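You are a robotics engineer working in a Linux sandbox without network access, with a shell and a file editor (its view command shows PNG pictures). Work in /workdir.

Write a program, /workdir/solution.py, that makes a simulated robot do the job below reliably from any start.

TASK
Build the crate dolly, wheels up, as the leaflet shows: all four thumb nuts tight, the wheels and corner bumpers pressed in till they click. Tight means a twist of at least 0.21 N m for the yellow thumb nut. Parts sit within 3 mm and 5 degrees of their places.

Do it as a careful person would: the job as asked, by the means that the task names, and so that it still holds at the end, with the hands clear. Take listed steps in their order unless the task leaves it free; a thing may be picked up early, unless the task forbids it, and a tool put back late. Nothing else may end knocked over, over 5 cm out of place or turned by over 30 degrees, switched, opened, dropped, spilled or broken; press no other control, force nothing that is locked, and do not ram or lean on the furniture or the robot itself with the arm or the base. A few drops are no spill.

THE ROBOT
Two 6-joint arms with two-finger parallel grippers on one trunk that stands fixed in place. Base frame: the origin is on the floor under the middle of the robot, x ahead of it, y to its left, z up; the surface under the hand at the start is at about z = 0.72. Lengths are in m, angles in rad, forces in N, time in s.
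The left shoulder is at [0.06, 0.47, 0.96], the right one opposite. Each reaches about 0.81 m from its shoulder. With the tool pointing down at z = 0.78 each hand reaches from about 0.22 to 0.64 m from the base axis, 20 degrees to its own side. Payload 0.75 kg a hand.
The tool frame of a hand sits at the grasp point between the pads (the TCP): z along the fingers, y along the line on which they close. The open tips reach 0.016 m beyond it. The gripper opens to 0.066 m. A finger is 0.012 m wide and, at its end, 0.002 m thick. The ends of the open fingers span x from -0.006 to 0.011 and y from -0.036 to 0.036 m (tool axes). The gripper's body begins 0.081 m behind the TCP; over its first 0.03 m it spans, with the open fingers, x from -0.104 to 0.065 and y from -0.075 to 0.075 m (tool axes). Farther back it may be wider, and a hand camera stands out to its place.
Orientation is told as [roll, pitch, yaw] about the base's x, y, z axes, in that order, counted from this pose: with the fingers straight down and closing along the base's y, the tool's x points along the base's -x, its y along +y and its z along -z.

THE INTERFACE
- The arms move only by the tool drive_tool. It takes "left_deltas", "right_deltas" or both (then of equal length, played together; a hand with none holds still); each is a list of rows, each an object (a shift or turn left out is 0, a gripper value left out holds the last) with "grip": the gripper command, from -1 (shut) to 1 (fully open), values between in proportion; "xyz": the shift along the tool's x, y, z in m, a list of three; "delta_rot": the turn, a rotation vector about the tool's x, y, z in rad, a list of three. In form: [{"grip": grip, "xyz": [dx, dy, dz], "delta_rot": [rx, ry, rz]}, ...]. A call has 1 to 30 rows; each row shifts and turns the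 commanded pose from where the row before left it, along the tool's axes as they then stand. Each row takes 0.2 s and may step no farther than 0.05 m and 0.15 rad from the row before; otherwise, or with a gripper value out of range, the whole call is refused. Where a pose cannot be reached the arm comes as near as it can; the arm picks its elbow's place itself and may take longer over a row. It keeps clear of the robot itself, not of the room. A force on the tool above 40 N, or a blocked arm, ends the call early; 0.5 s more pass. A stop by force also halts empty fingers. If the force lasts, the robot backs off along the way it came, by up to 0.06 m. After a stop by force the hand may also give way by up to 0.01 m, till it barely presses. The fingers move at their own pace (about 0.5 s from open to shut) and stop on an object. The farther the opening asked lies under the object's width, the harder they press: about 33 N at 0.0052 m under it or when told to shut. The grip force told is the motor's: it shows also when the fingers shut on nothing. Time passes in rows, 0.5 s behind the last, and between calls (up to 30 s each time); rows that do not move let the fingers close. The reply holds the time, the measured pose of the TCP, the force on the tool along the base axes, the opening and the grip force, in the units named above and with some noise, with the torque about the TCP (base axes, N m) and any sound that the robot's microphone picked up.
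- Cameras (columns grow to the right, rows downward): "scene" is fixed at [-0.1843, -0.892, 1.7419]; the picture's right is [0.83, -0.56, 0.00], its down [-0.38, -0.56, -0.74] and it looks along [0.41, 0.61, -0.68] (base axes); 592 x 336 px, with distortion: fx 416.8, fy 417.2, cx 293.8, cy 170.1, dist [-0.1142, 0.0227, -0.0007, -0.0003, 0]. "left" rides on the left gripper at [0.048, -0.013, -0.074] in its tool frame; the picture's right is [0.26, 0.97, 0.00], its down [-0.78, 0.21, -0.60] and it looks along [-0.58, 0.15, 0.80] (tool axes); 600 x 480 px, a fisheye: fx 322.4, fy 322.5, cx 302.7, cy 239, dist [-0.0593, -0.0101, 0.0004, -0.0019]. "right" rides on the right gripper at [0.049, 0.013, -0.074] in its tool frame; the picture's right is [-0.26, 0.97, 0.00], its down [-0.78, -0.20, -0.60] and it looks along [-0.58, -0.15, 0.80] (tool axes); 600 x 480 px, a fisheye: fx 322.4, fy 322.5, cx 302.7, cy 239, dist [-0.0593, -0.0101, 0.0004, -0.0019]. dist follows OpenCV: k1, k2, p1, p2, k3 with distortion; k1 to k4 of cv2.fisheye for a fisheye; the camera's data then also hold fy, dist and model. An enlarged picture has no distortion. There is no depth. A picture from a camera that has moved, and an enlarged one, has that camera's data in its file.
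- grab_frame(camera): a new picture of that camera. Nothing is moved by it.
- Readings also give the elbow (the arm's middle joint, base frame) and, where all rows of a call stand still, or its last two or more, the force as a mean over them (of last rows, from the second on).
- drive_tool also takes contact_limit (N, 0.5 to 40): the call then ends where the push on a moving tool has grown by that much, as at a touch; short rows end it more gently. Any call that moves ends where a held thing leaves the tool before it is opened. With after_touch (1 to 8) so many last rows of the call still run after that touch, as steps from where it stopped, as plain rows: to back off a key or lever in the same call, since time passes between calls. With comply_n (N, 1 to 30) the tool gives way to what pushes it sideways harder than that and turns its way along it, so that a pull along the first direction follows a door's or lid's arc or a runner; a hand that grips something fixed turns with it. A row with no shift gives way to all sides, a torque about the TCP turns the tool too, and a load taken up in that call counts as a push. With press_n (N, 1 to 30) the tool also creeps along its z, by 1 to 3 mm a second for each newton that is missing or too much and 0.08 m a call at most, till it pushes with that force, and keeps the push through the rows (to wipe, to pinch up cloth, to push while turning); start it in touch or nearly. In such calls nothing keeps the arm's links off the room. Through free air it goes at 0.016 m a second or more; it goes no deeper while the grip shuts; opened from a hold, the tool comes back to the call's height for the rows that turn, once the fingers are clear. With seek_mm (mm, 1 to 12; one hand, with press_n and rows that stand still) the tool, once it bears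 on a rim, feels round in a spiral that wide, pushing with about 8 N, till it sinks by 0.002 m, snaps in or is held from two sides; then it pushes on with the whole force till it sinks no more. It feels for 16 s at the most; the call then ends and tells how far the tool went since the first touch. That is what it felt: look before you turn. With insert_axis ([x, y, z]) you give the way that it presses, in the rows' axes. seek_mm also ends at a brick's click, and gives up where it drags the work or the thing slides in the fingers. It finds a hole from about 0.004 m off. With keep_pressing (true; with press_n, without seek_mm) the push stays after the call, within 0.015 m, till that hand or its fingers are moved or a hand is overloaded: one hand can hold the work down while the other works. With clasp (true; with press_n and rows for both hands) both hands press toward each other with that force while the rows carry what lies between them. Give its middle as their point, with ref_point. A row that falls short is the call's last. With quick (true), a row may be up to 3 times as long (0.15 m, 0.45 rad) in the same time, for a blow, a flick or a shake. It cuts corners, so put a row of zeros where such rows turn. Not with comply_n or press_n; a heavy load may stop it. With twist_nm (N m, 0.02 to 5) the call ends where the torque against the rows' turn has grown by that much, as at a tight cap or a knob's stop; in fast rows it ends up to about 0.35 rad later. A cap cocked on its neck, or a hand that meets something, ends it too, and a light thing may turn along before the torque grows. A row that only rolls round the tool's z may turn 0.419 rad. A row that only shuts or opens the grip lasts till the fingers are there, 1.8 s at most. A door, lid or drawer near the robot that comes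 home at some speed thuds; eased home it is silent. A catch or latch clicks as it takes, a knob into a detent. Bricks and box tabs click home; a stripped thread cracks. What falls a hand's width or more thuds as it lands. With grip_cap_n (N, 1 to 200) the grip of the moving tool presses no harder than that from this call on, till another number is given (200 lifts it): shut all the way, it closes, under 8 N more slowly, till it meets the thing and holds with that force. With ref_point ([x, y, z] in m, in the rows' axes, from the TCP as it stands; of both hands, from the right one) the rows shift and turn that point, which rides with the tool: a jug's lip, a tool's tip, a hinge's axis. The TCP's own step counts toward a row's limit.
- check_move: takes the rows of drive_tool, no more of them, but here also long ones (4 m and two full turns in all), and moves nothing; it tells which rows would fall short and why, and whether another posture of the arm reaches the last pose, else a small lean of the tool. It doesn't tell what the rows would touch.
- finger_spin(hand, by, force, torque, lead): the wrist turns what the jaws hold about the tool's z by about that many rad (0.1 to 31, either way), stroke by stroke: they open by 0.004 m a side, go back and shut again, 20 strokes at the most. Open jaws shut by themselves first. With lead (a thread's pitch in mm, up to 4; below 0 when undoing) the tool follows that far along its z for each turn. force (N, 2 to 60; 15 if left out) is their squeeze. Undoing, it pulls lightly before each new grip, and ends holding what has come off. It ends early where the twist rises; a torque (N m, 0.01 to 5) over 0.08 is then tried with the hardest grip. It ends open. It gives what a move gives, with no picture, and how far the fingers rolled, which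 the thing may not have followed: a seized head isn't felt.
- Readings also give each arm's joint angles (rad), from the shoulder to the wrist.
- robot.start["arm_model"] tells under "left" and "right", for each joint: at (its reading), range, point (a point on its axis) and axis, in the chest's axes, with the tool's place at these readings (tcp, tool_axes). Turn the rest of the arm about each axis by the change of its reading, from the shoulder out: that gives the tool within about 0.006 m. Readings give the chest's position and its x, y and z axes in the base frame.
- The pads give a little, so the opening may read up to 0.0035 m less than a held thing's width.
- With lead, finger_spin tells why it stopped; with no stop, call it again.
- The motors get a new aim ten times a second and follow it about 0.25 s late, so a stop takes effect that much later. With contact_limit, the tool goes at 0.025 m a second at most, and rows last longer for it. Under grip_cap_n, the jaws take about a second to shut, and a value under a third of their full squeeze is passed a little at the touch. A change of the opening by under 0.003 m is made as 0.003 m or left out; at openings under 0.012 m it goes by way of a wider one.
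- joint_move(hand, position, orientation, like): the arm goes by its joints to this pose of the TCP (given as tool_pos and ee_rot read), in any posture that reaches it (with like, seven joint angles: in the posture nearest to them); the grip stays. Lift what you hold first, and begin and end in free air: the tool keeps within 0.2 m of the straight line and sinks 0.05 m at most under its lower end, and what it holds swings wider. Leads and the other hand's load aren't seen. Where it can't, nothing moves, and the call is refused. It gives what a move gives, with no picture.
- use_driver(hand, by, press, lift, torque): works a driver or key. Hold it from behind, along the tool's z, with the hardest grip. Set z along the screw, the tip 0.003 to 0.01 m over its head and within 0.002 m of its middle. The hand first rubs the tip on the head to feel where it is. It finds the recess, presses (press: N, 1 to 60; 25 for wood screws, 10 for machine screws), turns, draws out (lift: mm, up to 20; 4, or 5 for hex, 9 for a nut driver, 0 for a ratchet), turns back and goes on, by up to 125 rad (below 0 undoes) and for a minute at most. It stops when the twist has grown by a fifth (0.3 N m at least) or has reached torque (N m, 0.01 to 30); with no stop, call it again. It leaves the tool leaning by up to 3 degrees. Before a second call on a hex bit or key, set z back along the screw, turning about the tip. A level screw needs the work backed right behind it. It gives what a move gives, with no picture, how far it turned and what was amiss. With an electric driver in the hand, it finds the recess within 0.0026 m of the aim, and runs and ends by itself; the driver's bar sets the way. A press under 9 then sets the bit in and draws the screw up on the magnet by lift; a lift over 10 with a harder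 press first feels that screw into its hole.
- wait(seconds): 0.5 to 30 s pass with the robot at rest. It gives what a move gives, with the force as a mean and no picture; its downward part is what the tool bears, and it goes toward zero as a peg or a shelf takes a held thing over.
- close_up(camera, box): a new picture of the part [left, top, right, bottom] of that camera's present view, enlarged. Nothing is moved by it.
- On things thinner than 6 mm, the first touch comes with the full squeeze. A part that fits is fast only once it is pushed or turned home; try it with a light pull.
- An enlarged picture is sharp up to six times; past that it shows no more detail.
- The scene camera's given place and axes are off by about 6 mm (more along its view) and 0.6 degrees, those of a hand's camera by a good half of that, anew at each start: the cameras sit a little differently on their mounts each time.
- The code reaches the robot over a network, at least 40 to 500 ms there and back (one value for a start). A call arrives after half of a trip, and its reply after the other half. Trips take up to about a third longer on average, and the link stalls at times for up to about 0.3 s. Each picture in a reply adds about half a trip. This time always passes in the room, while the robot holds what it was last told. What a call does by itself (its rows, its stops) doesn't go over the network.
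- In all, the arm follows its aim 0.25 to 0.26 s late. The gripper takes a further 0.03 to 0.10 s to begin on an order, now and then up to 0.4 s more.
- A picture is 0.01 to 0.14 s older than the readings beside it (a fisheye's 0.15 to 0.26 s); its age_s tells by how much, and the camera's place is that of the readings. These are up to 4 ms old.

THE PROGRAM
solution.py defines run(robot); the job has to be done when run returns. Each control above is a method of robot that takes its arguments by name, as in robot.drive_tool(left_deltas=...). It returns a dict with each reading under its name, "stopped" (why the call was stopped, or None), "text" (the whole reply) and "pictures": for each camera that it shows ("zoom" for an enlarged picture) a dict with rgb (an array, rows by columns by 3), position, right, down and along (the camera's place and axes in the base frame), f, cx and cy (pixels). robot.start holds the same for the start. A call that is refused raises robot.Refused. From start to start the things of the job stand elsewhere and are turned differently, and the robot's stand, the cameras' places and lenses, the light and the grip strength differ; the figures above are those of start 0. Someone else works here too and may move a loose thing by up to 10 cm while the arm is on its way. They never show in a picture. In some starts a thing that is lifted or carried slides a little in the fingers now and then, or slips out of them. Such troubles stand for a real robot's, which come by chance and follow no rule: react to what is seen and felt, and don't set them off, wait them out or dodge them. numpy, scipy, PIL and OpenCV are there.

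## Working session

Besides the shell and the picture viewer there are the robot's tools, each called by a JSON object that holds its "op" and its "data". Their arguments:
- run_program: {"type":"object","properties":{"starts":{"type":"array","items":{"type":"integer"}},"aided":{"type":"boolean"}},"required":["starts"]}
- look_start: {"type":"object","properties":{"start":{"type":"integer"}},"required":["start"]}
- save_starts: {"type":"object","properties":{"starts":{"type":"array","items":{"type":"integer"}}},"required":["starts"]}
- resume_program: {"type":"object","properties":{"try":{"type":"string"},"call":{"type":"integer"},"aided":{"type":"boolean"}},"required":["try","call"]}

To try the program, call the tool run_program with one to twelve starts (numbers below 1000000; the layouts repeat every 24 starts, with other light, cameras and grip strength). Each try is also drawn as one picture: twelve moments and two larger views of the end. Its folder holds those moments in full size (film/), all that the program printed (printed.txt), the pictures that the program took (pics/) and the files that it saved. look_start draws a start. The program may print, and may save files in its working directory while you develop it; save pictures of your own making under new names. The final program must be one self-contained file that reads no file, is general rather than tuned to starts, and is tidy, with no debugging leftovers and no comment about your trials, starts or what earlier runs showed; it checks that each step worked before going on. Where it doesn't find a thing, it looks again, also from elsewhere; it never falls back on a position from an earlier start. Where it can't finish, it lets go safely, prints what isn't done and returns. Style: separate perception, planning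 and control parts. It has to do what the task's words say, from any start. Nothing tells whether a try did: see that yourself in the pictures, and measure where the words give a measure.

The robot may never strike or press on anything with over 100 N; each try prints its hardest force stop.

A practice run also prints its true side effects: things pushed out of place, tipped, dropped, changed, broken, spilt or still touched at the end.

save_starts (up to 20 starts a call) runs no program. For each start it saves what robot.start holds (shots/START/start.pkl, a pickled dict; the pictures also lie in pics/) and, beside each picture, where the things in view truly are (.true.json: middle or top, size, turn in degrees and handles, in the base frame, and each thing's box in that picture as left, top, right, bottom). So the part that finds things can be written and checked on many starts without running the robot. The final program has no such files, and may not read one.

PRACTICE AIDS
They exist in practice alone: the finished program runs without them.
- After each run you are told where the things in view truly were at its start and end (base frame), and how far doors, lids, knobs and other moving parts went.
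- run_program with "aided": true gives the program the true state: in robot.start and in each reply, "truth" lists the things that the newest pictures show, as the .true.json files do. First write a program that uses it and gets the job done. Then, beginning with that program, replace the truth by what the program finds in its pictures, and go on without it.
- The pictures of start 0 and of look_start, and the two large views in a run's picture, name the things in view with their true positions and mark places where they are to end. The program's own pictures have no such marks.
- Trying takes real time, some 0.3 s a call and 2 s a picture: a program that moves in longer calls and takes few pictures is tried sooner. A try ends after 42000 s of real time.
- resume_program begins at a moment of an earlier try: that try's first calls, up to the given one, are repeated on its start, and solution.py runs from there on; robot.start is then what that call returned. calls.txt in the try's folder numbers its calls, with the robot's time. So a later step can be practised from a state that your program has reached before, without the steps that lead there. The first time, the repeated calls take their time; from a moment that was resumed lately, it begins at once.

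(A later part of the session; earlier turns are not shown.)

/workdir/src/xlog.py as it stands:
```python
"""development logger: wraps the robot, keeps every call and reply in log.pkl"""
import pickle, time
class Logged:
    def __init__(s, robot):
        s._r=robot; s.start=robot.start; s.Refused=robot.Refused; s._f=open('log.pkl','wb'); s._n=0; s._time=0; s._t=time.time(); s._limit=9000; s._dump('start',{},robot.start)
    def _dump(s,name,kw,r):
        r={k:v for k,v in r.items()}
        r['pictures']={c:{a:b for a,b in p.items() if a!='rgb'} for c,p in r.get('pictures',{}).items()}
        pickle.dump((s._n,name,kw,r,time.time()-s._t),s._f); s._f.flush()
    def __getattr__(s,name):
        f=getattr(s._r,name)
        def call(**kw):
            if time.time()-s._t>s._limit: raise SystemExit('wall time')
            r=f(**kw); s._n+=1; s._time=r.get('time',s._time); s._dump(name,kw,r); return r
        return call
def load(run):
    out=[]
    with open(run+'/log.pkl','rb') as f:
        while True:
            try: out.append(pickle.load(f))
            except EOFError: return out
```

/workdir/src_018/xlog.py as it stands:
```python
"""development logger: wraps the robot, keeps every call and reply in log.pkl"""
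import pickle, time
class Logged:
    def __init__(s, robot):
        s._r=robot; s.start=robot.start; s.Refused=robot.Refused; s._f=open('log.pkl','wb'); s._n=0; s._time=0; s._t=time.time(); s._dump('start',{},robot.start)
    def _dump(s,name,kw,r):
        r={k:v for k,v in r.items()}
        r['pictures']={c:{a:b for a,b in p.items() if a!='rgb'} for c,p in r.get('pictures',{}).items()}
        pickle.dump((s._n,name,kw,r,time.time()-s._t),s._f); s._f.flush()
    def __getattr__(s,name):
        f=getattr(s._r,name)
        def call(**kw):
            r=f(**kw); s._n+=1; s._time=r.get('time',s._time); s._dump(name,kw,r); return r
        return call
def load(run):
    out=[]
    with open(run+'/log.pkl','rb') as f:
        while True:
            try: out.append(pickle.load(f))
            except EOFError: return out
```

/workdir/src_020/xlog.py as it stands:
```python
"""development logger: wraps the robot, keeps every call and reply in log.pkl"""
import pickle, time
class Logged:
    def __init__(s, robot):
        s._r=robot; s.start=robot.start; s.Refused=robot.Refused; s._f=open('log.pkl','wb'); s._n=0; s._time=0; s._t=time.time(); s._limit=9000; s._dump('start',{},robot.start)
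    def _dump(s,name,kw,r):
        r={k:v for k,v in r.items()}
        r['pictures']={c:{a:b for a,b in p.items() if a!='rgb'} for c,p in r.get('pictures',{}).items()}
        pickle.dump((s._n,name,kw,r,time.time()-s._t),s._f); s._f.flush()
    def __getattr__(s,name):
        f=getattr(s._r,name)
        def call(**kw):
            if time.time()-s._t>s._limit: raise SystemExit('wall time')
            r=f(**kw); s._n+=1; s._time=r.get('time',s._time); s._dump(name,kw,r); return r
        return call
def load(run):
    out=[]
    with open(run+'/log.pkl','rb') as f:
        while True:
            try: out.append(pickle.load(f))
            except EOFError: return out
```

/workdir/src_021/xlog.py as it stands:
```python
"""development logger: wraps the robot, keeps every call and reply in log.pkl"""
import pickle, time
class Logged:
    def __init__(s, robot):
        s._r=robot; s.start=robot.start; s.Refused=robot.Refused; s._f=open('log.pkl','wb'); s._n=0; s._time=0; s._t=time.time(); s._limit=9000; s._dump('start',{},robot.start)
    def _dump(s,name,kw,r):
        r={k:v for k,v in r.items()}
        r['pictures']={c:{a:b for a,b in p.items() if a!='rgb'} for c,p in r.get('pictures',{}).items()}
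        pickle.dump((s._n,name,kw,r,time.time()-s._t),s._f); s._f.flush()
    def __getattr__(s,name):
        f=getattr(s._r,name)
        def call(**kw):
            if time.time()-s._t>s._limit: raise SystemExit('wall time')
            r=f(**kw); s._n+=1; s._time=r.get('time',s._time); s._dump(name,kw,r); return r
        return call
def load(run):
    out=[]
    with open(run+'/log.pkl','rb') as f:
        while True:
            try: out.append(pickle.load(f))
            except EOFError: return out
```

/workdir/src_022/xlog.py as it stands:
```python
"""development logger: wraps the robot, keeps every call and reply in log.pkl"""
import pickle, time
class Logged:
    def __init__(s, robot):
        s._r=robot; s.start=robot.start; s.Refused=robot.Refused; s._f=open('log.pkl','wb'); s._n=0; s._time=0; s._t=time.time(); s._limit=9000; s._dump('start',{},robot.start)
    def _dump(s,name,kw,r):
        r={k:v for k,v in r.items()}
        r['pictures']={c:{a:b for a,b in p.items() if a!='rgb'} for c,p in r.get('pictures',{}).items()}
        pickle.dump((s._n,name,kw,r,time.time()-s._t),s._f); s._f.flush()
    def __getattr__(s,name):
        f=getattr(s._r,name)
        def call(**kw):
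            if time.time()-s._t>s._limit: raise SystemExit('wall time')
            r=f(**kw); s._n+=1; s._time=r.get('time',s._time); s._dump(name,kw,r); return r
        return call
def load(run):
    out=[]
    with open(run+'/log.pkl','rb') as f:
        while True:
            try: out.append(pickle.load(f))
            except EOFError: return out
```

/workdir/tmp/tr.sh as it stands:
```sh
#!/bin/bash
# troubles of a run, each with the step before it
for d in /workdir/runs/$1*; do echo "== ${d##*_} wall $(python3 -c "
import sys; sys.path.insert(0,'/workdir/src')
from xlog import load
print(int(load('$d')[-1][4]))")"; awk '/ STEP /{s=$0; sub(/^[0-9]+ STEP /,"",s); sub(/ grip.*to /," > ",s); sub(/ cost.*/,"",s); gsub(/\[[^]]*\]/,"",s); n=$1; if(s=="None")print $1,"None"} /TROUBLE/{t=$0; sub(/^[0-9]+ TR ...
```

```bash
cd /workdir; bash tmp/tr.sh 023 | cut -c1-110
```

```text
== start72 wall 5525
505-510 carry left nut  > ('mat', array()) | the nut lies otherwise than it seemed 
1014-1071 carry left bumper  > far left | the far left bumper does not go on 
1075 SEARCH bumper 0
1078-1093 carry right bumper  > far right | the bumper has slid too far in the hand 
1097 SEARCH bumper 0
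1100-1136 carry right bumper  > far right | the bumper has slid too far in the hand 
1140 SEARCH bumper 0
1143-1160 carry left bumper  > far left | the bumper has slid too far in the hand 
1164 SEARCH bumper 0
1167-1203 carry right bumper  > far right | the bumper has slid too far in the hand 
1211-1250 carry left bumper  > far left | something is in the way of the hand 
1261-1302 carry left bumper  > far left | something is in the way of the hand 
1306 SEARCH bumper 0
1309-1324 carry right bumper  > far right | the bumper has slid too far in the hand 
1332-1352 carry left bumper  > far left | something is in the way of the hand 
1356 SEARCH bumper 0
1359-1375 carry left bumper  > far left | the bumper has slid too far in the hand 
1383-1403 carry right bumper  > far right | the bumper has slid too far in the hand 
== start73 wall 5567
66-163 carry right brace  > far | the far brace does not go on 
167 SEARCH brace 0
201 None
205 None
240 SEARCH brace 0
1270-1330 carry right bumper  > far right | the far right bumper does not go on 
1334 SEARCH bumper 0
1337-1356 carry left bumper  > far left | the bumper has slid too far in the hand 
1364-1384 carry right bumper  > far right | the bumper has slid too far in the hand 
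1391-1408 carry right bumper  > far right | the bumper has slid too far in the hand 
1415-1438 carry left bumper  > far left | the bumper has slid too far in the hand 
1446-1472 carry left bumper  > far left | the bumper has slid too far in the hand 
1476 SEARCH bumper 0
1479-1495 carry left bumper  > far left | the bumper has slid too far in the hand 
1504-1533 carry right bumper  > far right | the bumper has slid too far in the hand 
1537 SEARCH bumper 0
1550-1572 carry left bumper  > far left | the bumper has slid too far in the hand 
1582-1602 carry left bumper  > far left | the bumper has slid too far in the hand 
1610-1632 carry left bumper  > far left | the bumper has slid too far in the hand 
== start74 wall 5171
36 SEARCH fork 0
880-884 carry right wheel  > near right | the wheel is no longer there 
884 SEARCH wheel 0
957-1006 carry right bumper  > far right | the bumper has slid too far in the hand 
1010 SEARCH bumper 0
1013-1031 carry left bumper  > far left | something is in the way of the hand 
1035 SEARCH bumper 0
1038-1059 carry right bumper  > far right | the bumper has slid too far in the hand 
1067-1085 carry left bumper  > far left | the bumper has slid too far in the hand 
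1089 SEARCH bumper 0
1092-1146 carry left bumper  > far left | the far left bumper does not go on 
1154-1188 carry right bumper  > far right | the bumper has slid too far in the hand 
1197-1215 carry left bumper  > far left | the bumper has slid too far in the hand 
1219 SEARCH bumper 0
1222-1245 carry right bumper  > far right | the bumper has slid too far in the hand 
1254-1303 carry left bumper  > far left | the far left bumper does not go on 
1307 SEARCH bumper 0
1310-1325 carry left bumper  > far left | the bumper has slid too far in the hand 
1333-1350 carry left bumper  > far left | the bumper has slid too far in the hand 
== start75 wall 6810
36 SEARCH fork 0
287-291 carry left fork  > near left | the fork is no longer there 
291 SEARCH fork 0
1110-1135 carry right bumper  > far right | the bumper has slid too far in the hand 
1144 SEARCH bumper 0
1186-1243 carry right bumper  > far right | the bumper has slid too far in the hand 
1251-1276 carry right bumper  > far right | something is in the way of the hand 
1284-1327 carry right bumper  > far right | the bumper has slid too far in the hand 
1336-1364 carry right bumper  > far right | the bumper has slid too far in the hand 
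1373-1390 carry right bumper  > far right | the bumper has slid too far in the hand 
== start76 wall 5212
163-174 carry right fork  > near right | S:the held thing left the tool; the comman
174 SEARCH fork 0
987-1010 carry right bumper  > far right | the bumper has slid too far in the hand 
1020-1058 carry left bumper  > far left | the bumper has slid too far in the hand 
1066-1082 carry right bumper  > far right | the bumper has slid too far in the hand 
1086 SEARCH bumper 0
1089-1116 carry right bumper  > far right | something is in the way of the hand 
1120 SEARCH bumper 0
1123-1141 carry left bumper  > far left | the bumper has slid too far in the hand 
1152 SEARCH bumper 0
1155-1169 carry left bumper  > far left | the bumper has slid too far in the hand 
1177-1205 carry right bumper  > far right | the bumper has slid too far in the hand 
1213-1247 carry left bumper  > far left | something is in the way of the hand 
1251 SEARCH bumper 0
1294-1328 carry right bumper  > far right | the bumper has slid too far in the hand 
1332 SEARCH bumper 0
1335-1356 carry right bumper  > far right | the bumper has slid too far in the hand 
1364-1383 carry right bumper  > far right | something is in the way of the hand 
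== start77 wall 6550
36 SEARCH nut 0
171-256 carry left brace  > far | the far brace does not go on 
403 SEARCH nut 1
428 FORGET bumper [ 379.8 -384.1  730.3]
1273-1301 carry left bumper  > far left | the bumper has slid too far in the hand 
1311-1368 carry left bumper  > far left | the far left bumper does not go on 
1376-1405 carry left bumper  > far left | the bumper does not show in the hand 
1376-1407  | the bumper has slid too far in the hand 
1415-1419 carry left bumper  > far left | the bumper is no longer there 
1419 SEARCH bumper 0
1422-1467 carry left bumper  > far left | the far left bumper does not go on 
1538-1600 carry right bumper  > near right | the near right bumper does not go on 
1609-1637 carry right bumper  > near right | the bumper has slid too far in the hand 
1641 SEARCH bumper 0
1695-1719 carry left bumper  > near left | the deck is not where it was 
1729-1776 carry left bumper  > near left | something is in the way of the hand 
1780 SEARCH bumper 0
1783-1788 carry left bumper  > near left | the bumper lies otherwise than it seemed 
== start78 wall 4816
303-411 fasten right nut far right | S:the held thing left the tool; the comman
935-969 carry left wheel  > far left | S:the force on the tool passed its limit a
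1072-1087 carry right bumper  > far right | the bumper has slid too far in the hand 
1091 SEARCH bumper 0
1094-1112 carry right bumper  > far right | the bumper has slid too far in the hand 
1121-1163 carry right bumper  > far right | the bumper has slid too far in the hand 
1171 SEARCH bumper 0
1174-1197 carry right bumper  > far right | the bumper has slid too far in the hand 
1205-1258 carry left bumper  > far left | the far left bumper does not go on 
1267-1293 carry right bumper  > far right | the bumper has slid too far in the hand 
1303 SEARCH bumper 0
1306-1319 carry right bumper  > far right | the bumper has slid too far in the hand 
1327-1370 carry right bumper  > far right | the bumper has slid too far in the hand 
1378 SEARCH bumper 0
1381-1406 carry left bumper  > far left | something is in the way of the hand 
1414-1446 carry left bumper  > far left | the bumper has slid too far in the hand 
== start79 wall 4808
181-193 carry left brace  > far | the fingers did not close on the brace 
193-205 carry left brace  > far | the fingers did not close on the brace 
205-215 carry left brace  > far | the fingers did not close on the brace 
215-225 carry left brace  > far | the fingers did not close on the brace 
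225-237 carry right brace  > far | the fingers did not close on the brace 
237-246 carry right brace  > far | the fingers did not close on the brace 
246-255 carry right brace  > far | the fingers did not close on the brace 
255-268 carry left brace  > far | the fingers did not close on the brace 
268 None
272-353 carry left brace  > far | the far brace does not go on 
1111-1125 carry left wheel  > far left | S:the held thing left the tool; the comman
1125 SEARCH wheel 0
1235-1249 carry right wheel  > near right | the wheel cannot be put there as it is hel
1300-1327 carry left bumper  > far left | the bumper has slid too far in the hand 
== start80 wall 5270
135-149 carry right fork  > ('mat', array()) | S:the held thing left the tool; the comman
149 SEARCH fork 0
226-238 carry right fork  > far right | S:the held thing left the tool; the comman
238 SEARCH fork 0
922-1027 fasten left nut far left | the arm cannot go there 
1264-1282 carry right bumper  > far right | the bumper has slid too far in the hand 
1286 SEARCH bumper 0
1289-1327 carry right bumper  > far right | the bumper has slid too far in the hand 
1331 SEARCH bumper 0
1334-1365 carry right bumper  > far right | the bumper has slid too far in the hand 
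1373 SEARCH bumper 0
1376-1392 carry right bumper  > far right | the bumper has slid too far in the hand 
1396 SEARCH bumper 0
1399-1418 carry right bumper  > far right | something is in the way of the hand 
1422 SEARCH bumper 0
1425-1451 carry left bumper  > far left | something is in the way of the hand 
1458-1474 carry right bumper  > far right | the bumper has slid too far in the hand 
1482-1529 carry right bumper  > far right | something is in the way of the hand 
1533 SEARCH bumper 0
1536-1559 carry right bumper  > far right | something is in the way of the hand 
== start81 wall 4163
988-1014 carry left bumper  > far left | the bumper has slid too far in the hand 
1018 SEARCH bumper 0
1021-1037 carry left bumper  > far left | the bumper has slid too far in the hand 
1041 SEARCH bumper 0
1044-1063 carry right bumper  > far right | the bumper has slid too far in the hand 
1067 SEARCH bumper 0
1070-1088 carry right bumper  > far right | the bumper has slid too far in the hand 
1092 SEARCH bumper 0
1095-1118 carry right bumper  > far right | something is in the way of the hand 
1122 SEARCH bumper 0
1125-1145 carry left bumper  > far left | something is in the way of the hand 
1149 SEARCH bumper 0
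1152-1171 carry right bumper  > far right | the bumper has slid too far in the hand 
1180-1202 carry left bumper  > far left | something is in the way of the hand 
1206 SEARCH bumper 0
1209-1226 carry left bumper  > far left | the bumper has slid too far in the hand 
1230 SEARCH bumper 0
1233-1253 carry left bumper  > far left | the bumper has slid too far in the hand 
1262-1281 carry right bumper  > far right | the bumper has slid too far in the hand 
1291-1323 carry right bumper  > far right | the bumper has slid too far in the hand 
== start82 wall 6030
1092-1107 carry right bumper  > far right | the bumper has slid too far in the hand 
1111 SEARCH bumper 0
1155-1179 carry left bumper  > far left | the bumper has slid too far in the hand 
1183 SEARCH bumper 0
1186-1241 carry left bumper  > far left | the bumper has slid too far in the hand 
1253-1286 carry left bumper  > far left | the bumper has slid too far in the hand 
1290 SEARCH bumper 0
1293-1321 carry left bumper  > far left | something is in the way of the hand 
1293-1323  | S:the held thing left the tool; the comman
1323 SEARCH bumper 0
1368 SEARCH bumper 1
1412-1465 carry right bumper  > near right | the bumper has slid too far in the hand 
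1469 SEARCH bumper 0
1472-1487 carry right bumper  > near right | the bumper has slid too far in the hand 
1491 SEARCH bumper 0
== start83 wall 4826
247-364 fasten right nut near right | S:the held thing left the tool; the comman
1016-1035 carry left bumper  > far left | the bumper has slid too far in the hand 
1039 SEARCH bumper 0
1042-1064 carry right bumper  > far right | the bumper has slid too far in the hand 
1068 SEARCH bumper 0
1071-1094 carry left bumper  > far left | the bumper has slid too far in the hand 
1101-1123 carry right bumper  > far right | the bumper has slid too far in the hand 
1127 SEARCH bumper 0
1166-1186 carry left bumper  > far left | the bumper has slid too far in the hand 
1197 SEARCH bumper 0
1200-1227 carry left bumper  > far left | the bumper has slid too far in the hand 
1231 SEARCH bumper 0
1234-1266 carry left bumper  > far left | the bumper has slid too far in the hand 
1270 SEARCH bumper 0
1273-1289 carry left bumper  > far left | the bumper has slid too far in the hand 
1293 SEARCH bumper 0
1435-1463 carry right bumper  > near right | something is in the way of the hand 
1435-1465  | S:the held thing left the tool; the comman
1465 SEARCH bumper 0
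1468-1482 carry right bumper  > near right | S:the held thing left the tool; the comman
```

```bash
cd /workdir; ls; ls runs | tail -15; diff -r src_022 src | grep -c .; awk '$1>=1005 && $1<=1095' runs/023_start72/x.txt | grep -v anchor | cut -c1-170 | head -150
```

```text
build.py
pics
runs
shots
solution.py
src
src_018
src_020
src_021
src_022
src_022b
src_023
src_old
start0
tmp
022_start69
022_start70
022_start71
023_start72
023_start73
023_start74
023_start75
023_start76
023_start77
023_start78
023_start79
023_start80
023_start81
023_start82
023_start83
750
1005   refit wheel 0.60 173 [-0.3 -0.1 -0.   1.3  0.1  0.1]
1005   verify wheel near left [ 0.3 -0.1  0.1]
1005 CHECKPOINT t=1722 cpu=87
1005 STEP fasten left wheel near left cost 0.0
1007 go left 20 [337.8 124.3 848.3] lean 4 q [-9.1  4.2 17.2  0.4  9.  -4. ] miss [-0.4 -1.8  1.4  3.1 -4.3  0.4]
1008   refit wheel 0.68 133 [-0.5 -0.4  0.1 -0.4  1.3  6.9]
1008   verify wheel near left [0.6 0.1 7. ]
1012   press 10 [ 3.  -0.8 15.7] [ 0.4  0.  -0. ] miss [-0.   0.8 -1.7  4.2  0.7  0.3] 1
1014 CHECKPOINT t=1739 cpu=88
1014 STEP carry left bumper [ -5.9 385.7  -0.8] grip 0 cost 0.0 to far left
1016 go left 11 [436.5 354.4 790.5] lean 0 q [-3.   4.6 19.1  0.2  7.5  2.2] miss [-1.1 -3.2  3.4 -0.8 -2.9 -2.4]
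1019   refit bumper 0.96 82 [ 0.1 -0.7 -0.1 -0.   0.8  0.2]
1021   refit bumper 0.91 92 [-0.2  0.1  0.1 -0.9  0.   1.1]
1024   at grip [-0.  -0.2  0.5 -2.6  3.7  3.7]
1025   gripped 31.10 25.20
1027 go left 10 [506.2 178.4 807.1] lean 2 q [-5.9  8.3 11.3  0.1 11.9  9.8] miss [ 1.7 -1.1  4.7 -0.7 -6.   1.8]
1030   refit bumper 0.90 71 [ 0.1 -0.3  0.2  8.8  0.8  1. ]
1032   refit bumper 0.88 71 [-0.   0.   0.1  2.9  1.4  0.7]
1038   lined up [-1.2  0.5 -2.6  1.9  3.6  0.7]
1039   lower 7.30 lag 1.73 [ 2.2 -0.5  3.9]
1040   lower 2.15 lag 1.09 [ 0.  -0.3  2.9]
1041   lower -3.00 lag 5.04 [-0.5  1.   7.8]
1042   refit bumper 0.34 78 [  0.3   0.5   0.6 -10.6   2.1  -0.7]
1042   refit bumper 0.51 85 [ -0.8   0.8   2.5 185.    0.9  -1.4]
1042   refit bumper 0.52 85 [ -0.8   0.9   3.  -35.5  -3.4   7. ]
1042   refit bumper 0.54 93 [  -0.7    2.2    5.9 -164.7   -1.9    9.4]
1042   refit bumper 0.39 88 [  -0.    -0.9    3.8 -320.1   -1.9    9.4]
1042   refit bumper 0.19 92 [ 0.7 -0.   7.5 81.2 -0.8 -2.5]
1042   refit bumper 0.40 60 [-0.5 -4.7 -0.5 70.1  3.9  2.7]
1042   refit bumper 0.38 82 [ -1.2   1.2  -0.5 -53.2   5.5   4.4]
1042   refit bumper 0.38 82 [ -0.7  -0.1  -1.4 -49.4   0.7   4.8]
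1042   refit bumper 0.46 82 [-0.6  0.2  0.1  1.1  4.4  2.7]
1042   refit bumper 0.38 83 [-0.3  0.3 -1.4 25.9 -1.7  2.6]
1042   refit bumper 0.35 84 [-0.1  1.8 -0.1 48.2 -3.   1.7]
1042   SWUNG [  2.7  -0.9  -2.6  -0.9 185.   -4.4]
1043   down [  3.8  24.  183.7] [ 5.5 -3.2 -5.4]
1043   MISS 0 offset [0. 0. 0.] drift [-0. -0. -0.] landing [-0.9  3.7 24. ]
1045   refit bumper 0.48 87 [-0.   0.   0.  17.9 -7.3  4.6]
1051   lined up [-2.  -0.2 -2.7  4.6  5.1 -4.8]
1053   refit bumper 0.47 89 [-0.1  0.1  0.1 14.6 -6.2  4.5]
1059   lined up [-2.9 -0.2 -1.8  6.   8.2  9.7]
1061   refit bumper 0.51 90 [ 0.1  0.5  0.8 52.  -7.8  1.2]
1067   lined up [-1.3  1.1 -1.9  5.6  5.3  6.2]
1068   lower 7.30 lag 7.47 [ 0.   2.5 25.8]
1070   SEEK 7.93 [ 1.9 -2.1] [ 8.  -3.6  3.1]
1071   refit bumper 0.44 88 [  0.2   0.3   1.4 105.7  -5.6  -5.5]
1071   down [  2.4  17.  119.9] [ 8.  -3.6  3.1]
1071   MISS 3 offset [0.7 1.  0. ] drift [-0.4  1.5  0. ] landing [-2.2  1.  17. ]
1071 TROUBLE the far left bumper does not go on 
1071 CHECKPOINT t=1832 cpu=93
1072 go left 4 [507.8 215.4 769.4] lean 16 q [-4.3  8.  13.8 -3.   9.3 13.2] miss [  2.7  -1.8   5.8 -11.5  -3.7   3.2]
1075 CHECKPOINT t=1840 cpu=93
1075 SEARCH bumper 0
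1077 go left 16 [478.1 243.8 865.5] lean 0 q [-5.1  5.3 14.6  0.3 11.3 -2.5] miss [ 0.8  0.9 -0.3 -2.5 -0.9  4.6]
1078 ADMIT bumper 0.96 [501.6 218.5 725.4] tilt 0 []
1078 CHECKPOINT t=1846 cpu=94
1078 STEP carry right bumper [  82.6 -423.8   -5. ] grip 1 cost 0.1 to far right
1080 go left 13 [305.  500.  955.7] lean 0 q [ 1.  -3.  22.4  0.4 11.8  1. ] miss [ 0.7  0.1  1.  -7.   0.2  2.7]
1081 go right 13 [ 524.9 -459.7  786.2] lean 5 q [-0.1  6.1 16.3  0.8  8.5  9.6] miss [ 0.   1.4 -0.8 -1.3 -3.3 -3.8]
1082   refit bumper 0.94 78 [ -0.3  -0.2   3.2  54.8 -28.1   8.9]
1084   refit bumper 0.92 91 [ 0.1  0.1  0.4  2.4  2.3 -1.8]
1086   at grip [ 0.4  0.8 -0.3  0.4 -3.6 -1.6]
1087   gripped 31.40 25.40
1089 go right 11 [ 516.7 -194.2  808.8] lean 6 q [ 5.8  7.5 12.7 -0.8 10.4  5.9] miss [ 2.  -2.  -0.   4.2 -4.  -3.4]
1090   refit bumper 0.87 69 [ 1.7 -0.1  0.8 -4.1 20.  -4.1]
1092   refit bumper 0.40 75 [-0.5 -0.6  0.8 -8.8  7.7  0.6]
1092   refit bumper 0.51 81 [ -2.    0.5   3.2  -1.5 134.4  -2.1]
1092   refit bumper 0.60 83 [ -2.4   0.8   4.2  -4.8 -58.8  -6.2]
1092   refit bumper 0.57 81 [  -2.3    0.8    4.5   -1.7 -288.6   -5.7]
1092   refit bumper 0.31 60 [ 10.9   0.2   0.6   0.6 -69.1  -0.3]
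1092   refit bumper 0.32 60 [  3.7   0.7  -0.9   4.4 137.5  -2.9]
1092   refit bumper 0.40 64 [  2.9   0.8  -1.    4.8 -36.2  -4.4]
1092   refit bumper 0.35 76 [ -1.6  -0.5   0.5  -3.3 125.2   1. ]
1092   refit bumper 0.35 75 [-1.8  0.3 -1.4  3.3  5.9  1.2]
1092   refit bumper 0.31 75 [-1.1 -0.  -1.8 -1.9 -9.9 -0.2]
1092   refit bumper 0.33 74 [-1.7 -0.1 -0.9  0.6 92.   1.4]
1092   refit bumper 0.33 79 [ -2.5   0.2  -2.5  -4.  -49.3  -3.8]
1092   SWUNG [  4.2   0.8  -5.1   4.7 191.2   6.1]
1093 TROUBLE the bumper has slid too far in the hand 
1093 CHECKPOINT t=1874 cpu=95
1094 go right 5 [ 553.6 -194.2  770.9] lean 7 q [ 5.3  9.1 11.  -0.8 10.3  5.5] miss [ 1.8  0.3 -0.  -0.8 -6.1 -1.2]
```

```bash
cd /workdir; cat src/p6_sight.py
```

```text
from p0_base import *
from p1b_kit import *
from p3_view import *
from p4b_world import *
from p5_hand import *
# ======================================================================
# Perception: finding the deck and the parts
# ======================================================================

TABLE_LOW, TABLE_HIGH = np.array([0.225, -0.70]), np.array([0.80, 0.64])


def table_grid(cell, low=TABLE_LOW, high=TABLE_HIGH):
    xs, ys = np.meshgrid(np.arange(low[0], high[0], cell), np.arange(low[1], high[1], cell), indexing="ij")
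    return np.stack([xs, ys, np.full_like(xs, MAT_TOP)], -1)


def rectangles(votes, grid, half, rim, yaws):
    """For each yaw: the best match and its pose, for a rectangle with votes for it inside and against it on its rim."""
    cell, reach = grid[1, 0, 0] - grid[0, 0, 0], math.hypot(*half) + 2 * rim
    around = table_grid(cell, (-reach, -reach), (reach + cell / 2,) * 2)
    for yaw in yaws:
        beyond = (np.abs(around @ about_z(yaw * DEG))[..., :2] - half).max(-1)
        pattern = np.where(beyond < 0, 1, np.where(beyond < rim, -1, 0)).astype(np.float32)
        match = cv2.filter2D(np.float32(votes), -1, pattern / np.abs(pattern).sum(), borderType=cv2.BORDER_CONSTANT)
        yield match.max(), pose(grid.reshape(-1, 3)[match.argmax()], about_z(yaw * DEG))


def best_of(scored):
    return max(scored, key=lambda item: item[0], default=(0.0, None))


def find_deck(views):
    """The pose of the blue rectangle of the deck's size."""
    grid = table_grid(5 * MM, TABLE_LOW - 0.08) + DECK_THICKNESS * EZ
    votes, voters = np.zeros(grid.shape[:2]), np.zeros(grid.shape[:2])
    for view in views:
        pixels = view.project(grid)
        blue = view.sample(view.colour("blue"), pixels)
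        seen = view.sees(grid.reshape(-1, 3)).reshape(blue.shape)
        seen &= (blue > 0.5) | (view.sample(view.tone, pixels).mean(2) > 4.2)
        votes += seen * (2 * blue - 1)
        voters += seen
    return best_of(rectangles(votes / np.maximum(voters, 1), grid, DECK_HALF, 0.035, range(-45, 46, 3)))[1]


def resting(kind, tilts, turns, period=2 * math.pi, axis=EY):
    """Poses of a part that lies on the plane z = 0 with its middle over the origin."""
    points = SHAPES[kind].edges[:, :3]
    middle = (points.min(0) + points.max(0)) / 2
    poses = []
    for tilt in tilts:
        for yaw in np.arange(turns) * period / turns:
            axes = about_z(yaw) @ turn(axis * tilt * DEG)
            poses.append(pose(np.r_[-(axes @ middle)[:2], -(points @ axes[2]).min()], axes))
    return poses


class Looks:
    """How to find one kind of part: its colour, the size and height of that patch, and the ways it may lie."""

    def __init__(self, colour, size, height, least, shown, reach=0.0, level=(), leaning=(), fallen=()):
        self.colour, self.size, self.height, self.least, self.shown = colour, size, height, least, shown
        self.level, self.leaning, self.fallen = level, leaning, fallen
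        self.shifts = table_grid(3.6 * MM, (-reach, -reach), (reach + MM,) * 2).reshape(-1, 3) * (1, 1, 0)


LOOKS = {
    "brace": Looks("light", 0.02, 0.010, 0.9, 0.45),
    "fork": Looks("brass", 0.018, 0.012, 0.25, 0.38, 0.036, resting("fork", [0], 36),
                  fallen=resting("fork", [90, -90], 24) + resting("fork", [147], 24, axis=EX)),
    "nut": Looks("yellow", 0.013, 0.014, 0.3, 0.45, 0.011, resting("nut", [0], 1), resting("nut", [36], 12),
                 resting("nut", [90], 10)),
    "wheel": Looks("red", 0.015, 0.027, 0.1, 0.45, 0.018,
                   resting("wheel", [0], 1) + resting("wheel", [90], 12, math.pi), resting("wheel", [30], 10)),
    "bumper": Looks("dark", 0.016, 0.013, 0.7, 0.6, 0.011, resting("bumper", [0], 1), resting("bumper", [15], 8),
                    resting("bumper", [90], 10)),
}
FACES = {"nut": ((NUT_HEIGHT, 6 * MM), np.arange(6.2, 11.5, 0.4) * MM),
         "bumper": ((BUMPER_HEIGHT, 0.0), np.arange(4, 10, 0.4) * MM)}
SWINGS = {"brace": 0.08 * np.arange(1, 5), "fork": 0.2 * np.arange(1, 5)}


def is_overturned(view, kind, frame):
    """Whether a level nut or bumper shows its other face than this pose has it; only the underside bears a ring."""
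    if kind not in FACES or abs(frame[2, 2]) < 0.9 or distance(frame[:3, 3], view.eye) > 0.24:
        return False
    (top, underside), radii = FACES[kind]
    upright = frame[2, 2] > 0
    points = carry(frame, [circle(radius, top if upright else underside, 32) for radius in radii])
    tone = view.sample(view.tone, view.project(points)).mean(2)
    tone = (tone + np.roll(tone, 1, axis=1) + np.roll(tone, -1, axis=1)) / 3
    steps = np.abs(tone[4:] - tone[:-4]).max(0)[view.sees(points[-1])]
    return len(steps) > 12 and (np.median(steps) > 0.08) == upright


def spreads(along, up, lean, yaw):
    return np.array([along * MM, along * MM, up * MM, lean, lean, yaw])


class Sight:
    """Takes pictures with the hands and keeps the belief and the world up to date with them."""

    PLAIN, SHOWN, FAINT, GONE = 0.43, 0.36, 0.29, 0.2
    RANGE = 0.36

    def __init__(self, rig, world):
        self.rig, self.belief, self.world = rig, rig.belief, world
        self.calibrated = set()
        for side, hand in rig.hands.items():
            view = View(rig.robot.start["pictures"][side])
            hand.given_mount = hand.mount = inverse(read_pose(rig.robot.start, side)) @ view.frame

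    def take(self, hand, picture=None):
        view = View(picture or self.rig.robot.grab_frame(camera=hand.side)["pictures"][hand.side])
        hand.note(view.frame @ inverse(hand.given_mount))
        self.place(hand, view)
        return view

    def place(self, hand, view):
        tool = hand.tool
        view.frame, view.hand = tool @ hand.mount, hand
        view.blockers = [*finger_bodies(tool, hand.width + 0.5 * MM, 2.5 * MM), TRUNK]

    def calibrate(self, view):
        """Find how the camera sits on its mount from where it shows the fingers."""
        hand = view.hand
        view.frame, view.blockers = hand.mount, []
        fit = fit_bodies(view, finger_bodies(np.eye(4), hand.width, -0.3 * MM), hand.mount[:3, 3],
                         spreads(3, 3, 0.004, 0.004))
        note("calibrate", hand.side, fit.support, fit.twist * 1000)  #D
        if fit.support > self.SHOWN:
            hand.mount = inverse(fit.motion) @ hand.mount
            self.calibrated.add(hand.side)
        self.place(hand, view)

    def fit_carrier(self, view, name, doubt):
        seated = [part for part in self.world.parts if part.seat] if name == "deck" else []
        bodies = [self.world.body(name), *(self.world.body(part, weight=0.4) for part in seated)]
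        pivot = view.hand.tool[:3, 3]
        spread = np.linalg.cholesky(self.belief.spread(view.hand.side, name, pivot, doubt))
        return fit_bodies(view, bodies, pivot, spread, self.world.bodies(2.5 * MM, without=(name, *seated)))

    def anchor(self, view, name, doubt=3):
        """Fit the mat or the deck, and learn from it where it and the hand are."""
        hand, fit = view.hand, self.fit_carrier(view, name, doubt)
        if fit.count < 40 or fit.support < self.SHOWN:
            note("  anchor", name, "FAILED", fit.support, fit.count) if fit.count >= 40 else None  #D
            return False
        used = self.belief.learn(hand.side, name, fit)  #D
        #R self.belief.learn(hand.side, name, fit)
        note("  anchor", name, fit.support, fit.count, fit.twist * 1000, "doubt %d" % used if used else "")  #D
        self.place(hand, view)
        return True

    def look(self, hand):
        view = self.take(hand)
        if hand.side not in self.calibrated and not hand.load:
            self.calibrate(view)
        view.shows_deck, view.shows_mat = self.anchor(view, "deck"), self.anchor(view, "mat")
        return view

    def look_at_deck(self, hand):
        """A look that must find the deck, even if it has been pushed a little."""
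        view = self.look(hand)
        if not view.shows_deck:
            self.belief.loosen("deck", spreads(4, 1, 0.01, 0.03))
            if not self.anchor(view, "deck", doubt=8):
                self.world.deck_found = False
                raise Trouble("the deck is not where it was")
        return view

    def regain_deck(self, view, guess):
        """Fit the deck from a rough guess; if it does not show plainly there, the belief stays as it was."""
        frame, covariance = self.world.deck, self.belief.covariance.copy()
        self.belief.place("deck", guess, spreads(14, 2.5, 0.02, 0.1))
        for _ in range(2):
            fit = self.fit_carrier(view, "deck", 0)
            self.belief.place("deck", fit.motion @ self.world.deck, spreads(5, 2, 0.015, 0.03))
        note("  regain", fit.support, fit.count, twist_between(frame, self.world.deck) * 1000)  #D
        if fit.support > self.PLAIN and fit.count > 300:
            return self.anchor(view, "deck")
        self.belief.frames["deck"], self.belief.covariance = frame, covariance
        return False

    def refit(self, view, part, spread, frame=None):
        """The part's pose near the given or the known one, and the share of its outline that bears it out."""
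        frame = self.world.frame(part) if frame is None else frame
        fit = fit_bodies(view, [Body(part.shape, frame)], carry(frame, MIDDLES[part.kind]), spread,
                         self.world.bodies(without=(part,)))
        note("  refit", part.kind, fit.support, fit.count, fit.twist * 1000)  #D
        show(view, part.kind, [Body(part.shape, fit.motion @ frame)], self.world.bodies(without=(part,)))  #D
        return fit.motion @ frame, fit.support * (fit.count > 15)

    def on_level_ground(self, kind, frame):
        points = carry(frame, PART_POINTS[kind])
        return np.ptp(self.world.ground(points)) < 1 * MM and not self.world.over_deck(points).any()

    def levelled(self, kind, frame):
        """The pose, put right if the part lies almost level on level ground."""
        for way in (EZ, -EZ, unit(frame[:3, 2] * (1, 1, 0)))[:3 if kind == "wheel" else 2]:
            if angle_between(frame[:3, 2], way) < 0.1:
                lean = turn_vector(turn_onto(frame[:3, 2], way))
                frame = twisted(frame, np.r_[0, 0, 0, lean], carry(frame, MIDDLES[kind]))
                gap = carry(frame, SHAPES[kind].edges[:, :3])[:, 2].min() - self.world.ground(frame[:3, 3])
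                return shifted(frame, -gap * EZ) if abs(gap) < 5 * MM else frame
        return frame

    def right_way_up(self, view, kind, frame, support, others):
        """The pose that was fitted, or that of the part turned over if the view shows it so."""
        if support < self.PLAIN or not is_overturned(view, kind, frame):
            return frame
        note("  OVERTURNED", kind, frame[:3, 3] * 1000, frame[2, 2])  #D
        frame = self.levelled(kind, frame @ pose((0, 0, FACES[kind][0][0]), DOWN))
        return self.rated(view, kind, frame, others, spreads(4, 2, 0.03, 0.03))[1]

    def locate(self, view, part, within):
        """Refit a loose part that the hand is to take; False if it is not there."""
        frame = self.world.frame(part)
        if self.on_level_ground(part.kind, frame) or part.kind == "brace":
            spread = spreads(within, 0.4 * within + 0.5, 0.01, 0.015 * within)
            frame, support = self.refit(view, part, spread, self.levelled(part.kind, frame))
        else:
            frame, support = self.refit(view, part, spreads(within, 0.5 * within + 0.5, 0.03 * within, 0.015 * within))
        if part.tumbled:
            frame = self.right_way_up(view, part.kind, frame, support, self.world.bodies(without=(part,)))
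        if support > self.FAINT:
            self.world.put(part, frame)
        return support > self.FAINT

    def locate_load(self, view, within):
        """Refit the part in the hand, which can only have slid or swung between the pads; False if it does not show.

        A nut's size tells its distance too poorly to correct that by a little.
        """
        part, tool = view.hand.load, view.hand.tool

        def fitted(within, swing=0.0, fixed_depth=False):
            frame = twisted(self.world.frame(part), np.r_[0, 0, 0, swing * tool[:3, 1]], carry(tool, PADS))
            middle, spread = carry(frame, MIDDLES[part.kind]), np.zeros((6, 6))
            ray = unit(middle - view.eye)
            spread[:3, :3] = tool[:3, :3] * np.array([within, 0.6, within]) * MM
            spread[3:, 3:] = tool[:3, :3] * np.array([0.015, 0.025 * within, 0.012])
            spread[:3, 3:] = np.cross(spread[3:, 3:].T, middle - tool[:3, 3]).T
            spread[:3] -= 0.87 * fixed_depth * np.outer(ray, ray @ spread[:3])
            frame, support = self.refit(view, part, spread, frame)
            return support - 0.08 * (swing != 0), frame

        support, frame = fitted(within, fixed_depth=part.kind == "nut" and within < 3)
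        if support < self.PLAIN:
            swings = SWINGS.get(part.kind, 0.25 * np.arange(1, 6))
            support, frame = best_of([(support + 0.02, frame), fitted(3 * within),
                                      *(fitted(3, swing) for swing in (*swings, *-swings))])
        if support > self.FAINT:
            self.world.put(part, frame, view.hand.side)
        return support > self.FAINT

    def share_seen(self, view, kind, frame, others):
        """How much of a part at this pose nothing hides."""
        return view.sees(carry(frame, SHAPES[kind].outline(carry(inverse(frame), view.eye))[0][::5]), others).mean()

    def from_above(self, view, kind, others=()):
        """A grid over the table, the cells that are seen, and how far each stands out in this kind's colour."""
        looks, cell = LOOKS[kind], 4 * MM
        middle = np.clip(view.eye[:2], TABLE_LOW, TABLE_HIGH)
        grid = table_grid(cell, np.maximum(TABLE_LOW - 0.04, middle - 0.36), np.minimum(TABLE_HIGH, middle + 0.36))
        grid[..., 2] = self.world.ground(grid) + looks.height
        seen = view.sees(grid.reshape(-1, 3), others).reshape(grid.shape[:2]).astype(np.float32)
        colour = view.sample(view.colour(looks.colour), view.project(grid))
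        inner, outer = (cv2.GaussianBlur(colour * seen, (0, 0), size) / (cv2.GaussianBlur(seen, (0, 0), size) + 1e-3)
                        for size in (0.5 * looks.size / cell, 1.8 * looks.size / cell))
        return grid, seen, (inner - outer) * seen

    def patches(self, view, kind):
        """Places on the table that stand out in the colour of this kind of part."""
        grid, _, contrast = self.from_above(view, kind)
        peaks = (contrast > LOOKS[kind].least) & (contrast >= cv2.dilate(contrast, np.ones((9, 9), np.uint8)))
        peaks &= (carry(inverse(self.world.mat), grid)[..., 0] < MAT_HALF[0] + 0.075) & (grid[..., 0] > TABLE_LOW[0])
        return grid[peaks][np.argsort(-contrast[peaks])]

    def find_brace(self, view):
        """The score and the pose of a bar of a brace's size that is light, or that hides the blue of the deck."""
        grid, seen, contrast = self.from_above(view, "brace", self.world.bodies(5 * MM, without=("deck",)))
        hides_deck = (0.6 - view.sample(view.colour("blue"), view.project(grid))) * seen * self.world.over_deck(grid)
        bars = [frame for votes in (np.clip(contrast, -0.5, 0.5), hides_deck) for _, frame in
                sorted(rectangles(votes, grid, BRACE_HALF, 0.012, range(0, 180, 3)), key=lambda bar: -bar[0])[:2]]
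        spread = np.array([6 * MM, 20 * MM, 6 * MM, 0.05, 0.2, 0.03])
        return best_of(self.rated(view, "brace", shifted(frame, -4 * MM * EZ), self.world.bodies(),
                                  np.kron(np.eye(2), frame[:3, :3]) * spread) for frame in bars)

    def rated(self, view, kind, frame, others, spread, search=True):
        """The score and the pose of the best fit near this pose."""
        fit = fit_bodies(view, [Body(SHAPES[kind], frame)], carry(frame, MIDDLES[kind]), spread, others, search)
        return fit.support * min(1, 1.3 * self.share_seen(view, kind, fit.motion @ frame, others)), fit.motion @ frame

    def best_pose(self, view, kind, ground, rests, others):
        """The best fit of a part that lies near this point in one of these ways."""
        shifts, trials = LOOKS[kind].shifts, []
        for rest in rests:
            frame = shifted(rest, ground)
            outline = Outline(view, [Body(SHAPES[kind], frame)], spacing=5.0)
            if len(outline) > 10:
                outline.thin_out(70, np.random.default_rng(0))
                moves = view.project(outline.points[:, None] + shifts) - outline.pixels[:, None]
                scores = outline.scores(moves.astype(np.float32), 4)
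                trials.append((scores.max(), shifted(frame, shifts[scores.argmax()])))
        frames = [frame for _, frame in sorted(trials, key=lambda trial: -trial[0])[:3]]
        tight, wide = spreads(3.2, 1.5, 0.03, 0.1), spreads(3.2, 4, 0.12, 0.1)
        return best_of(self.rated(view, kind, frame, others, tight if self.on_level_ground(kind, frame) else wide,
                                  search=False) for frame in frames)

    def identify(self, view, kind, point, without, thorough):
        """The score and the pose of a part of this kind near the point: on the ground, or on top of something."""
        looks, world = LOOKS[kind], self.world
        others = [body for body in world.bodies(without=without) if distance(body.frame[:2, 3], point[:2]) < 0.3]
        at_edge = world.over_mat(point, 0.03) and not world.over_mat(point, -0.03)
        ways = [(looks.level, 0.0), (looks.leaning, 0.03), (looks.fallen, 0.07)][:3 if thorough else 1 + at_edge]
        best = (0.0, None)
        for lift in (0, 10, 26)[:3 if thorough and world.over_deck(point) else 1]:
            ground = point + (view.eye - point) * lift * MM / (view.eye - point)[2] - looks.height * EZ
            for rests, handicap in ways:
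                if best[0] < looks.shown + 0.25 and (handicap == 0 or best[0] > 0.1):
                    score, frame = self.best_pose(view, kind, ground, rests, others)
                    best = best_of([best, (score - handicap - 0.002 * lift, frame)])
        score, frame = best
        return score, self.right_way_up(view, kind, frame, score, others) if kind in world.dropped else frame

    def recheck(self, view, part):
        """Refit a loose part that should be in plain view, and forget it if it is not there."""
        frame = self.world.frame(part)
        if distance(frame[:3, 3], view.eye) > 0.8 * self.RANGE or not (view.shows_deck or view.shows_mat):
            return
        share = self.share_seen(view, part.kind, frame, self.world.bodies(without=(part,)))
        if share > 0.75:
            frame, support = self.refit(view, part, spreads(4, 1.5, 0.02, 0.04))
            if support < self.GONE:
                note("FORGET", part.kind, frame[:3, 3] * 1000)  #D
                self.world.forget(part)
            elif support * share > 0.85 * part.score:
                self.world.put(part, frame)
                part.score = max(part.score, support * share)

    def admit(self, kind, score, frame):
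        """Add a part that was found, unless a surer one is in that place."""
        def clashes(other):
            there = world.frame(other)
            same = other.kind == kind and distance(*(carry(f, MIDDLES[kind]) for f in (frame, there))) < 15 * MM
            return (same or Body(part.shape, frame).distance(carry(there, CORES[other.kind])).min() < 0
                    or world.body(other).distance(carry(frame, CORES[kind])).min() < 0)

        world, part = self.world, Part(kind, "mat", frame, score)
        world.put(part, frame)
        part.tumbled = kind in world.dropped
        seats = [seat for seat in world.seats
                 if part.carrier == "deck" and seat.kind == kind and not seat.part and seat.holds(part.local)]
        rivals = [other for other in (world.loose() if seats else world.parts) if not other.held and clashes(other)]
        if any(other.seat or other.score - LOOKS[other.kind].shown > score - LOOKS[kind].shown for other in rivals):
            return
        world.parts = [other for other in world.parts if other not in rivals] + [part]
        note("ADMIT", kind, score, frame[:3, 3] * 1000, "tilt %.0f" % (angle_between(frame[:3, 2], EZ) / DEG), [seat.name for seat in seats])  #D
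        for seat in seats:
            world.seat(part, seat, max(0, seat.misfit(part.local)[1]) * (kind == "nut"))

    def on_seats(self, view, kind):
        """The fits of parts that may sit unknown on their seats."""
        for seat in self.world.seats:
            frame = self.world.deck @ seat.local
            if seat.kind == kind and not seat.part and distance(frame[:3, 3], view.eye) < 0.8 * self.RANGE:
                yield best_of(self.rated(view, kind, shifted(frame, rise * EZ), self.world.bodies(),
                                         spreads(1, 2, 0.015, 0.015)) for rise in {0.0, UNFASTENED[kind]})

    def sightings(self, view, kind, thorough):
        """The scores and the poses of what may be parts of this kind that are not surely known yet."""
        world = self.world
        if thorough:
            yield from self.on_seats(view, kind)
        if kind == "brace":
            yield self.find_brace(view)
            return
        for point in self.patches(view, kind):
            unsure = [part for part in world.loose() if part.score < LOOKS[part.kind].shown + 0.12]
            known = [world.body(part, -1 * MM if thorough and part.kind != kind else 5 * MM)
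                     for part in world.parts if part not in unsure]
            if kind == "bumper":
                known.append(Body(SHAPES["fixtures"], world.mat, 8 * MM))
            if distance(point, view.eye) < self.RANGE and view.sees(point[None], known)[0]:
                yield self.identify(view, kind, point, unsure, thorough)

    def is_on_table(self, kind, frame):
        lowest = carry(inverse(self.world.mat) @ frame, PART_POINTS[kind])[:, 2].min()
        return frame[0, 3] > TABLE_LOW[0] + 0.01 and lowest > -MAT_THICKNESS - 7 * MM

    def scan(self, view, kinds=KINDS[1:], thorough=False):
        """Bring the list of parts up to date with a view."""
        for part in self.world.loose():
            self.recheck(view, part)
        for kind in filter(self.world.wants, kinds):
            for score, frame in self.sightings(view, kind, thorough):
                if score > LOOKS[kind].shown and self.world.wants(kind) and self.is_on_table(kind, frame):
                    self.admit(kind, score, frame)

    def place_deck_and_mat(self, pictures):
        """A first guess from the start's pictures; the braces are first looked for on the mat's blocks."""
        views = [self.take(hand, pictures[side]) for side, hand in self.rig.hands.items()]
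        deck = find_deck([*views, View(pictures["scene"])])
        self.belief.place("deck", deck, spreads(15, 0.3, 0.001, 0.04))
        self.belief.place("mat", deck @ inverse(DECK_HOME), spreads(3, 0.3, 0.0005, 0.005))
        self.belief.tie("mat", "deck", (1, 1, 0, 0, 0, 1))
        for side in (1, -1):
            self.world.parts.append(Part("brace", "mat", pose((BLOCK_X, side * BRACE_HOME, BLOCK_HEIGHT)), 0.6))
```

```bash
cd /workdir/tmp; cat t_o.py; ls ../runs/023_start72 | grep -E 'o10(2|3|4|5|8|9)' | head -80
```

```text
import sys,glob,cv2,numpy as np
ims=[]; box=[int(v) for v in sys.argv[1].split(',')]
for a in sys.argv[2:]:
    run,c=a.split(':'); f=sorted(glob.glob(f'/workdir/runs/{run}/o{int(c):04d}_*.jpg'))[0]
    im=cv2.imread(f)[2*box[1]:2*box[3],2*box[0]:2*box[2]]
    im=cv2.resize(im,(500,500),interpolation=cv2.INTER_CUBIC); cv2.putText(im,a[-7:],(10,30),0,1,(0,0,255),2); ims.append(im)
while len(ims)%3: ims.append(ims[0]*0)
cv2.imwrite('a.png',np.vstack([np.hstack(ims[k:k+3]) for k in range(0,len(ims),3)]))
o1021_bumper3.jpg
o1030_bumper4.jpg
o1032_bumper5.jpg
o1042_bumper0.jpg
o1042_bumper1.jpg
o1042_bumper2.jpg
o1042_bumper3.jpg
o1042_bumper4.jpg
o1042_bumper5.jpg
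o1042_bumper6.jpg
o1042_bumper7.jpg
o1042_bumper8.jpg
o1042_bumper9.jpg
o1045_bumper8.jpg
o1053_bumper9.jpg
o1082_bumper2.jpg
o1084_bumper3.jpg
o1090_bumper4.jpg
o1092_bumper0.jpg
o1092_bumper1.jpg
o1092_bumper2.jpg
o1092_bumper3.jpg
o1092_bumper4.jpg
o1092_bumper5.jpg
o1092_bumper6.jpg
o1092_bumper7.jpg
o1092_bumper8.jpg
o1092_bumper9.jpg
```

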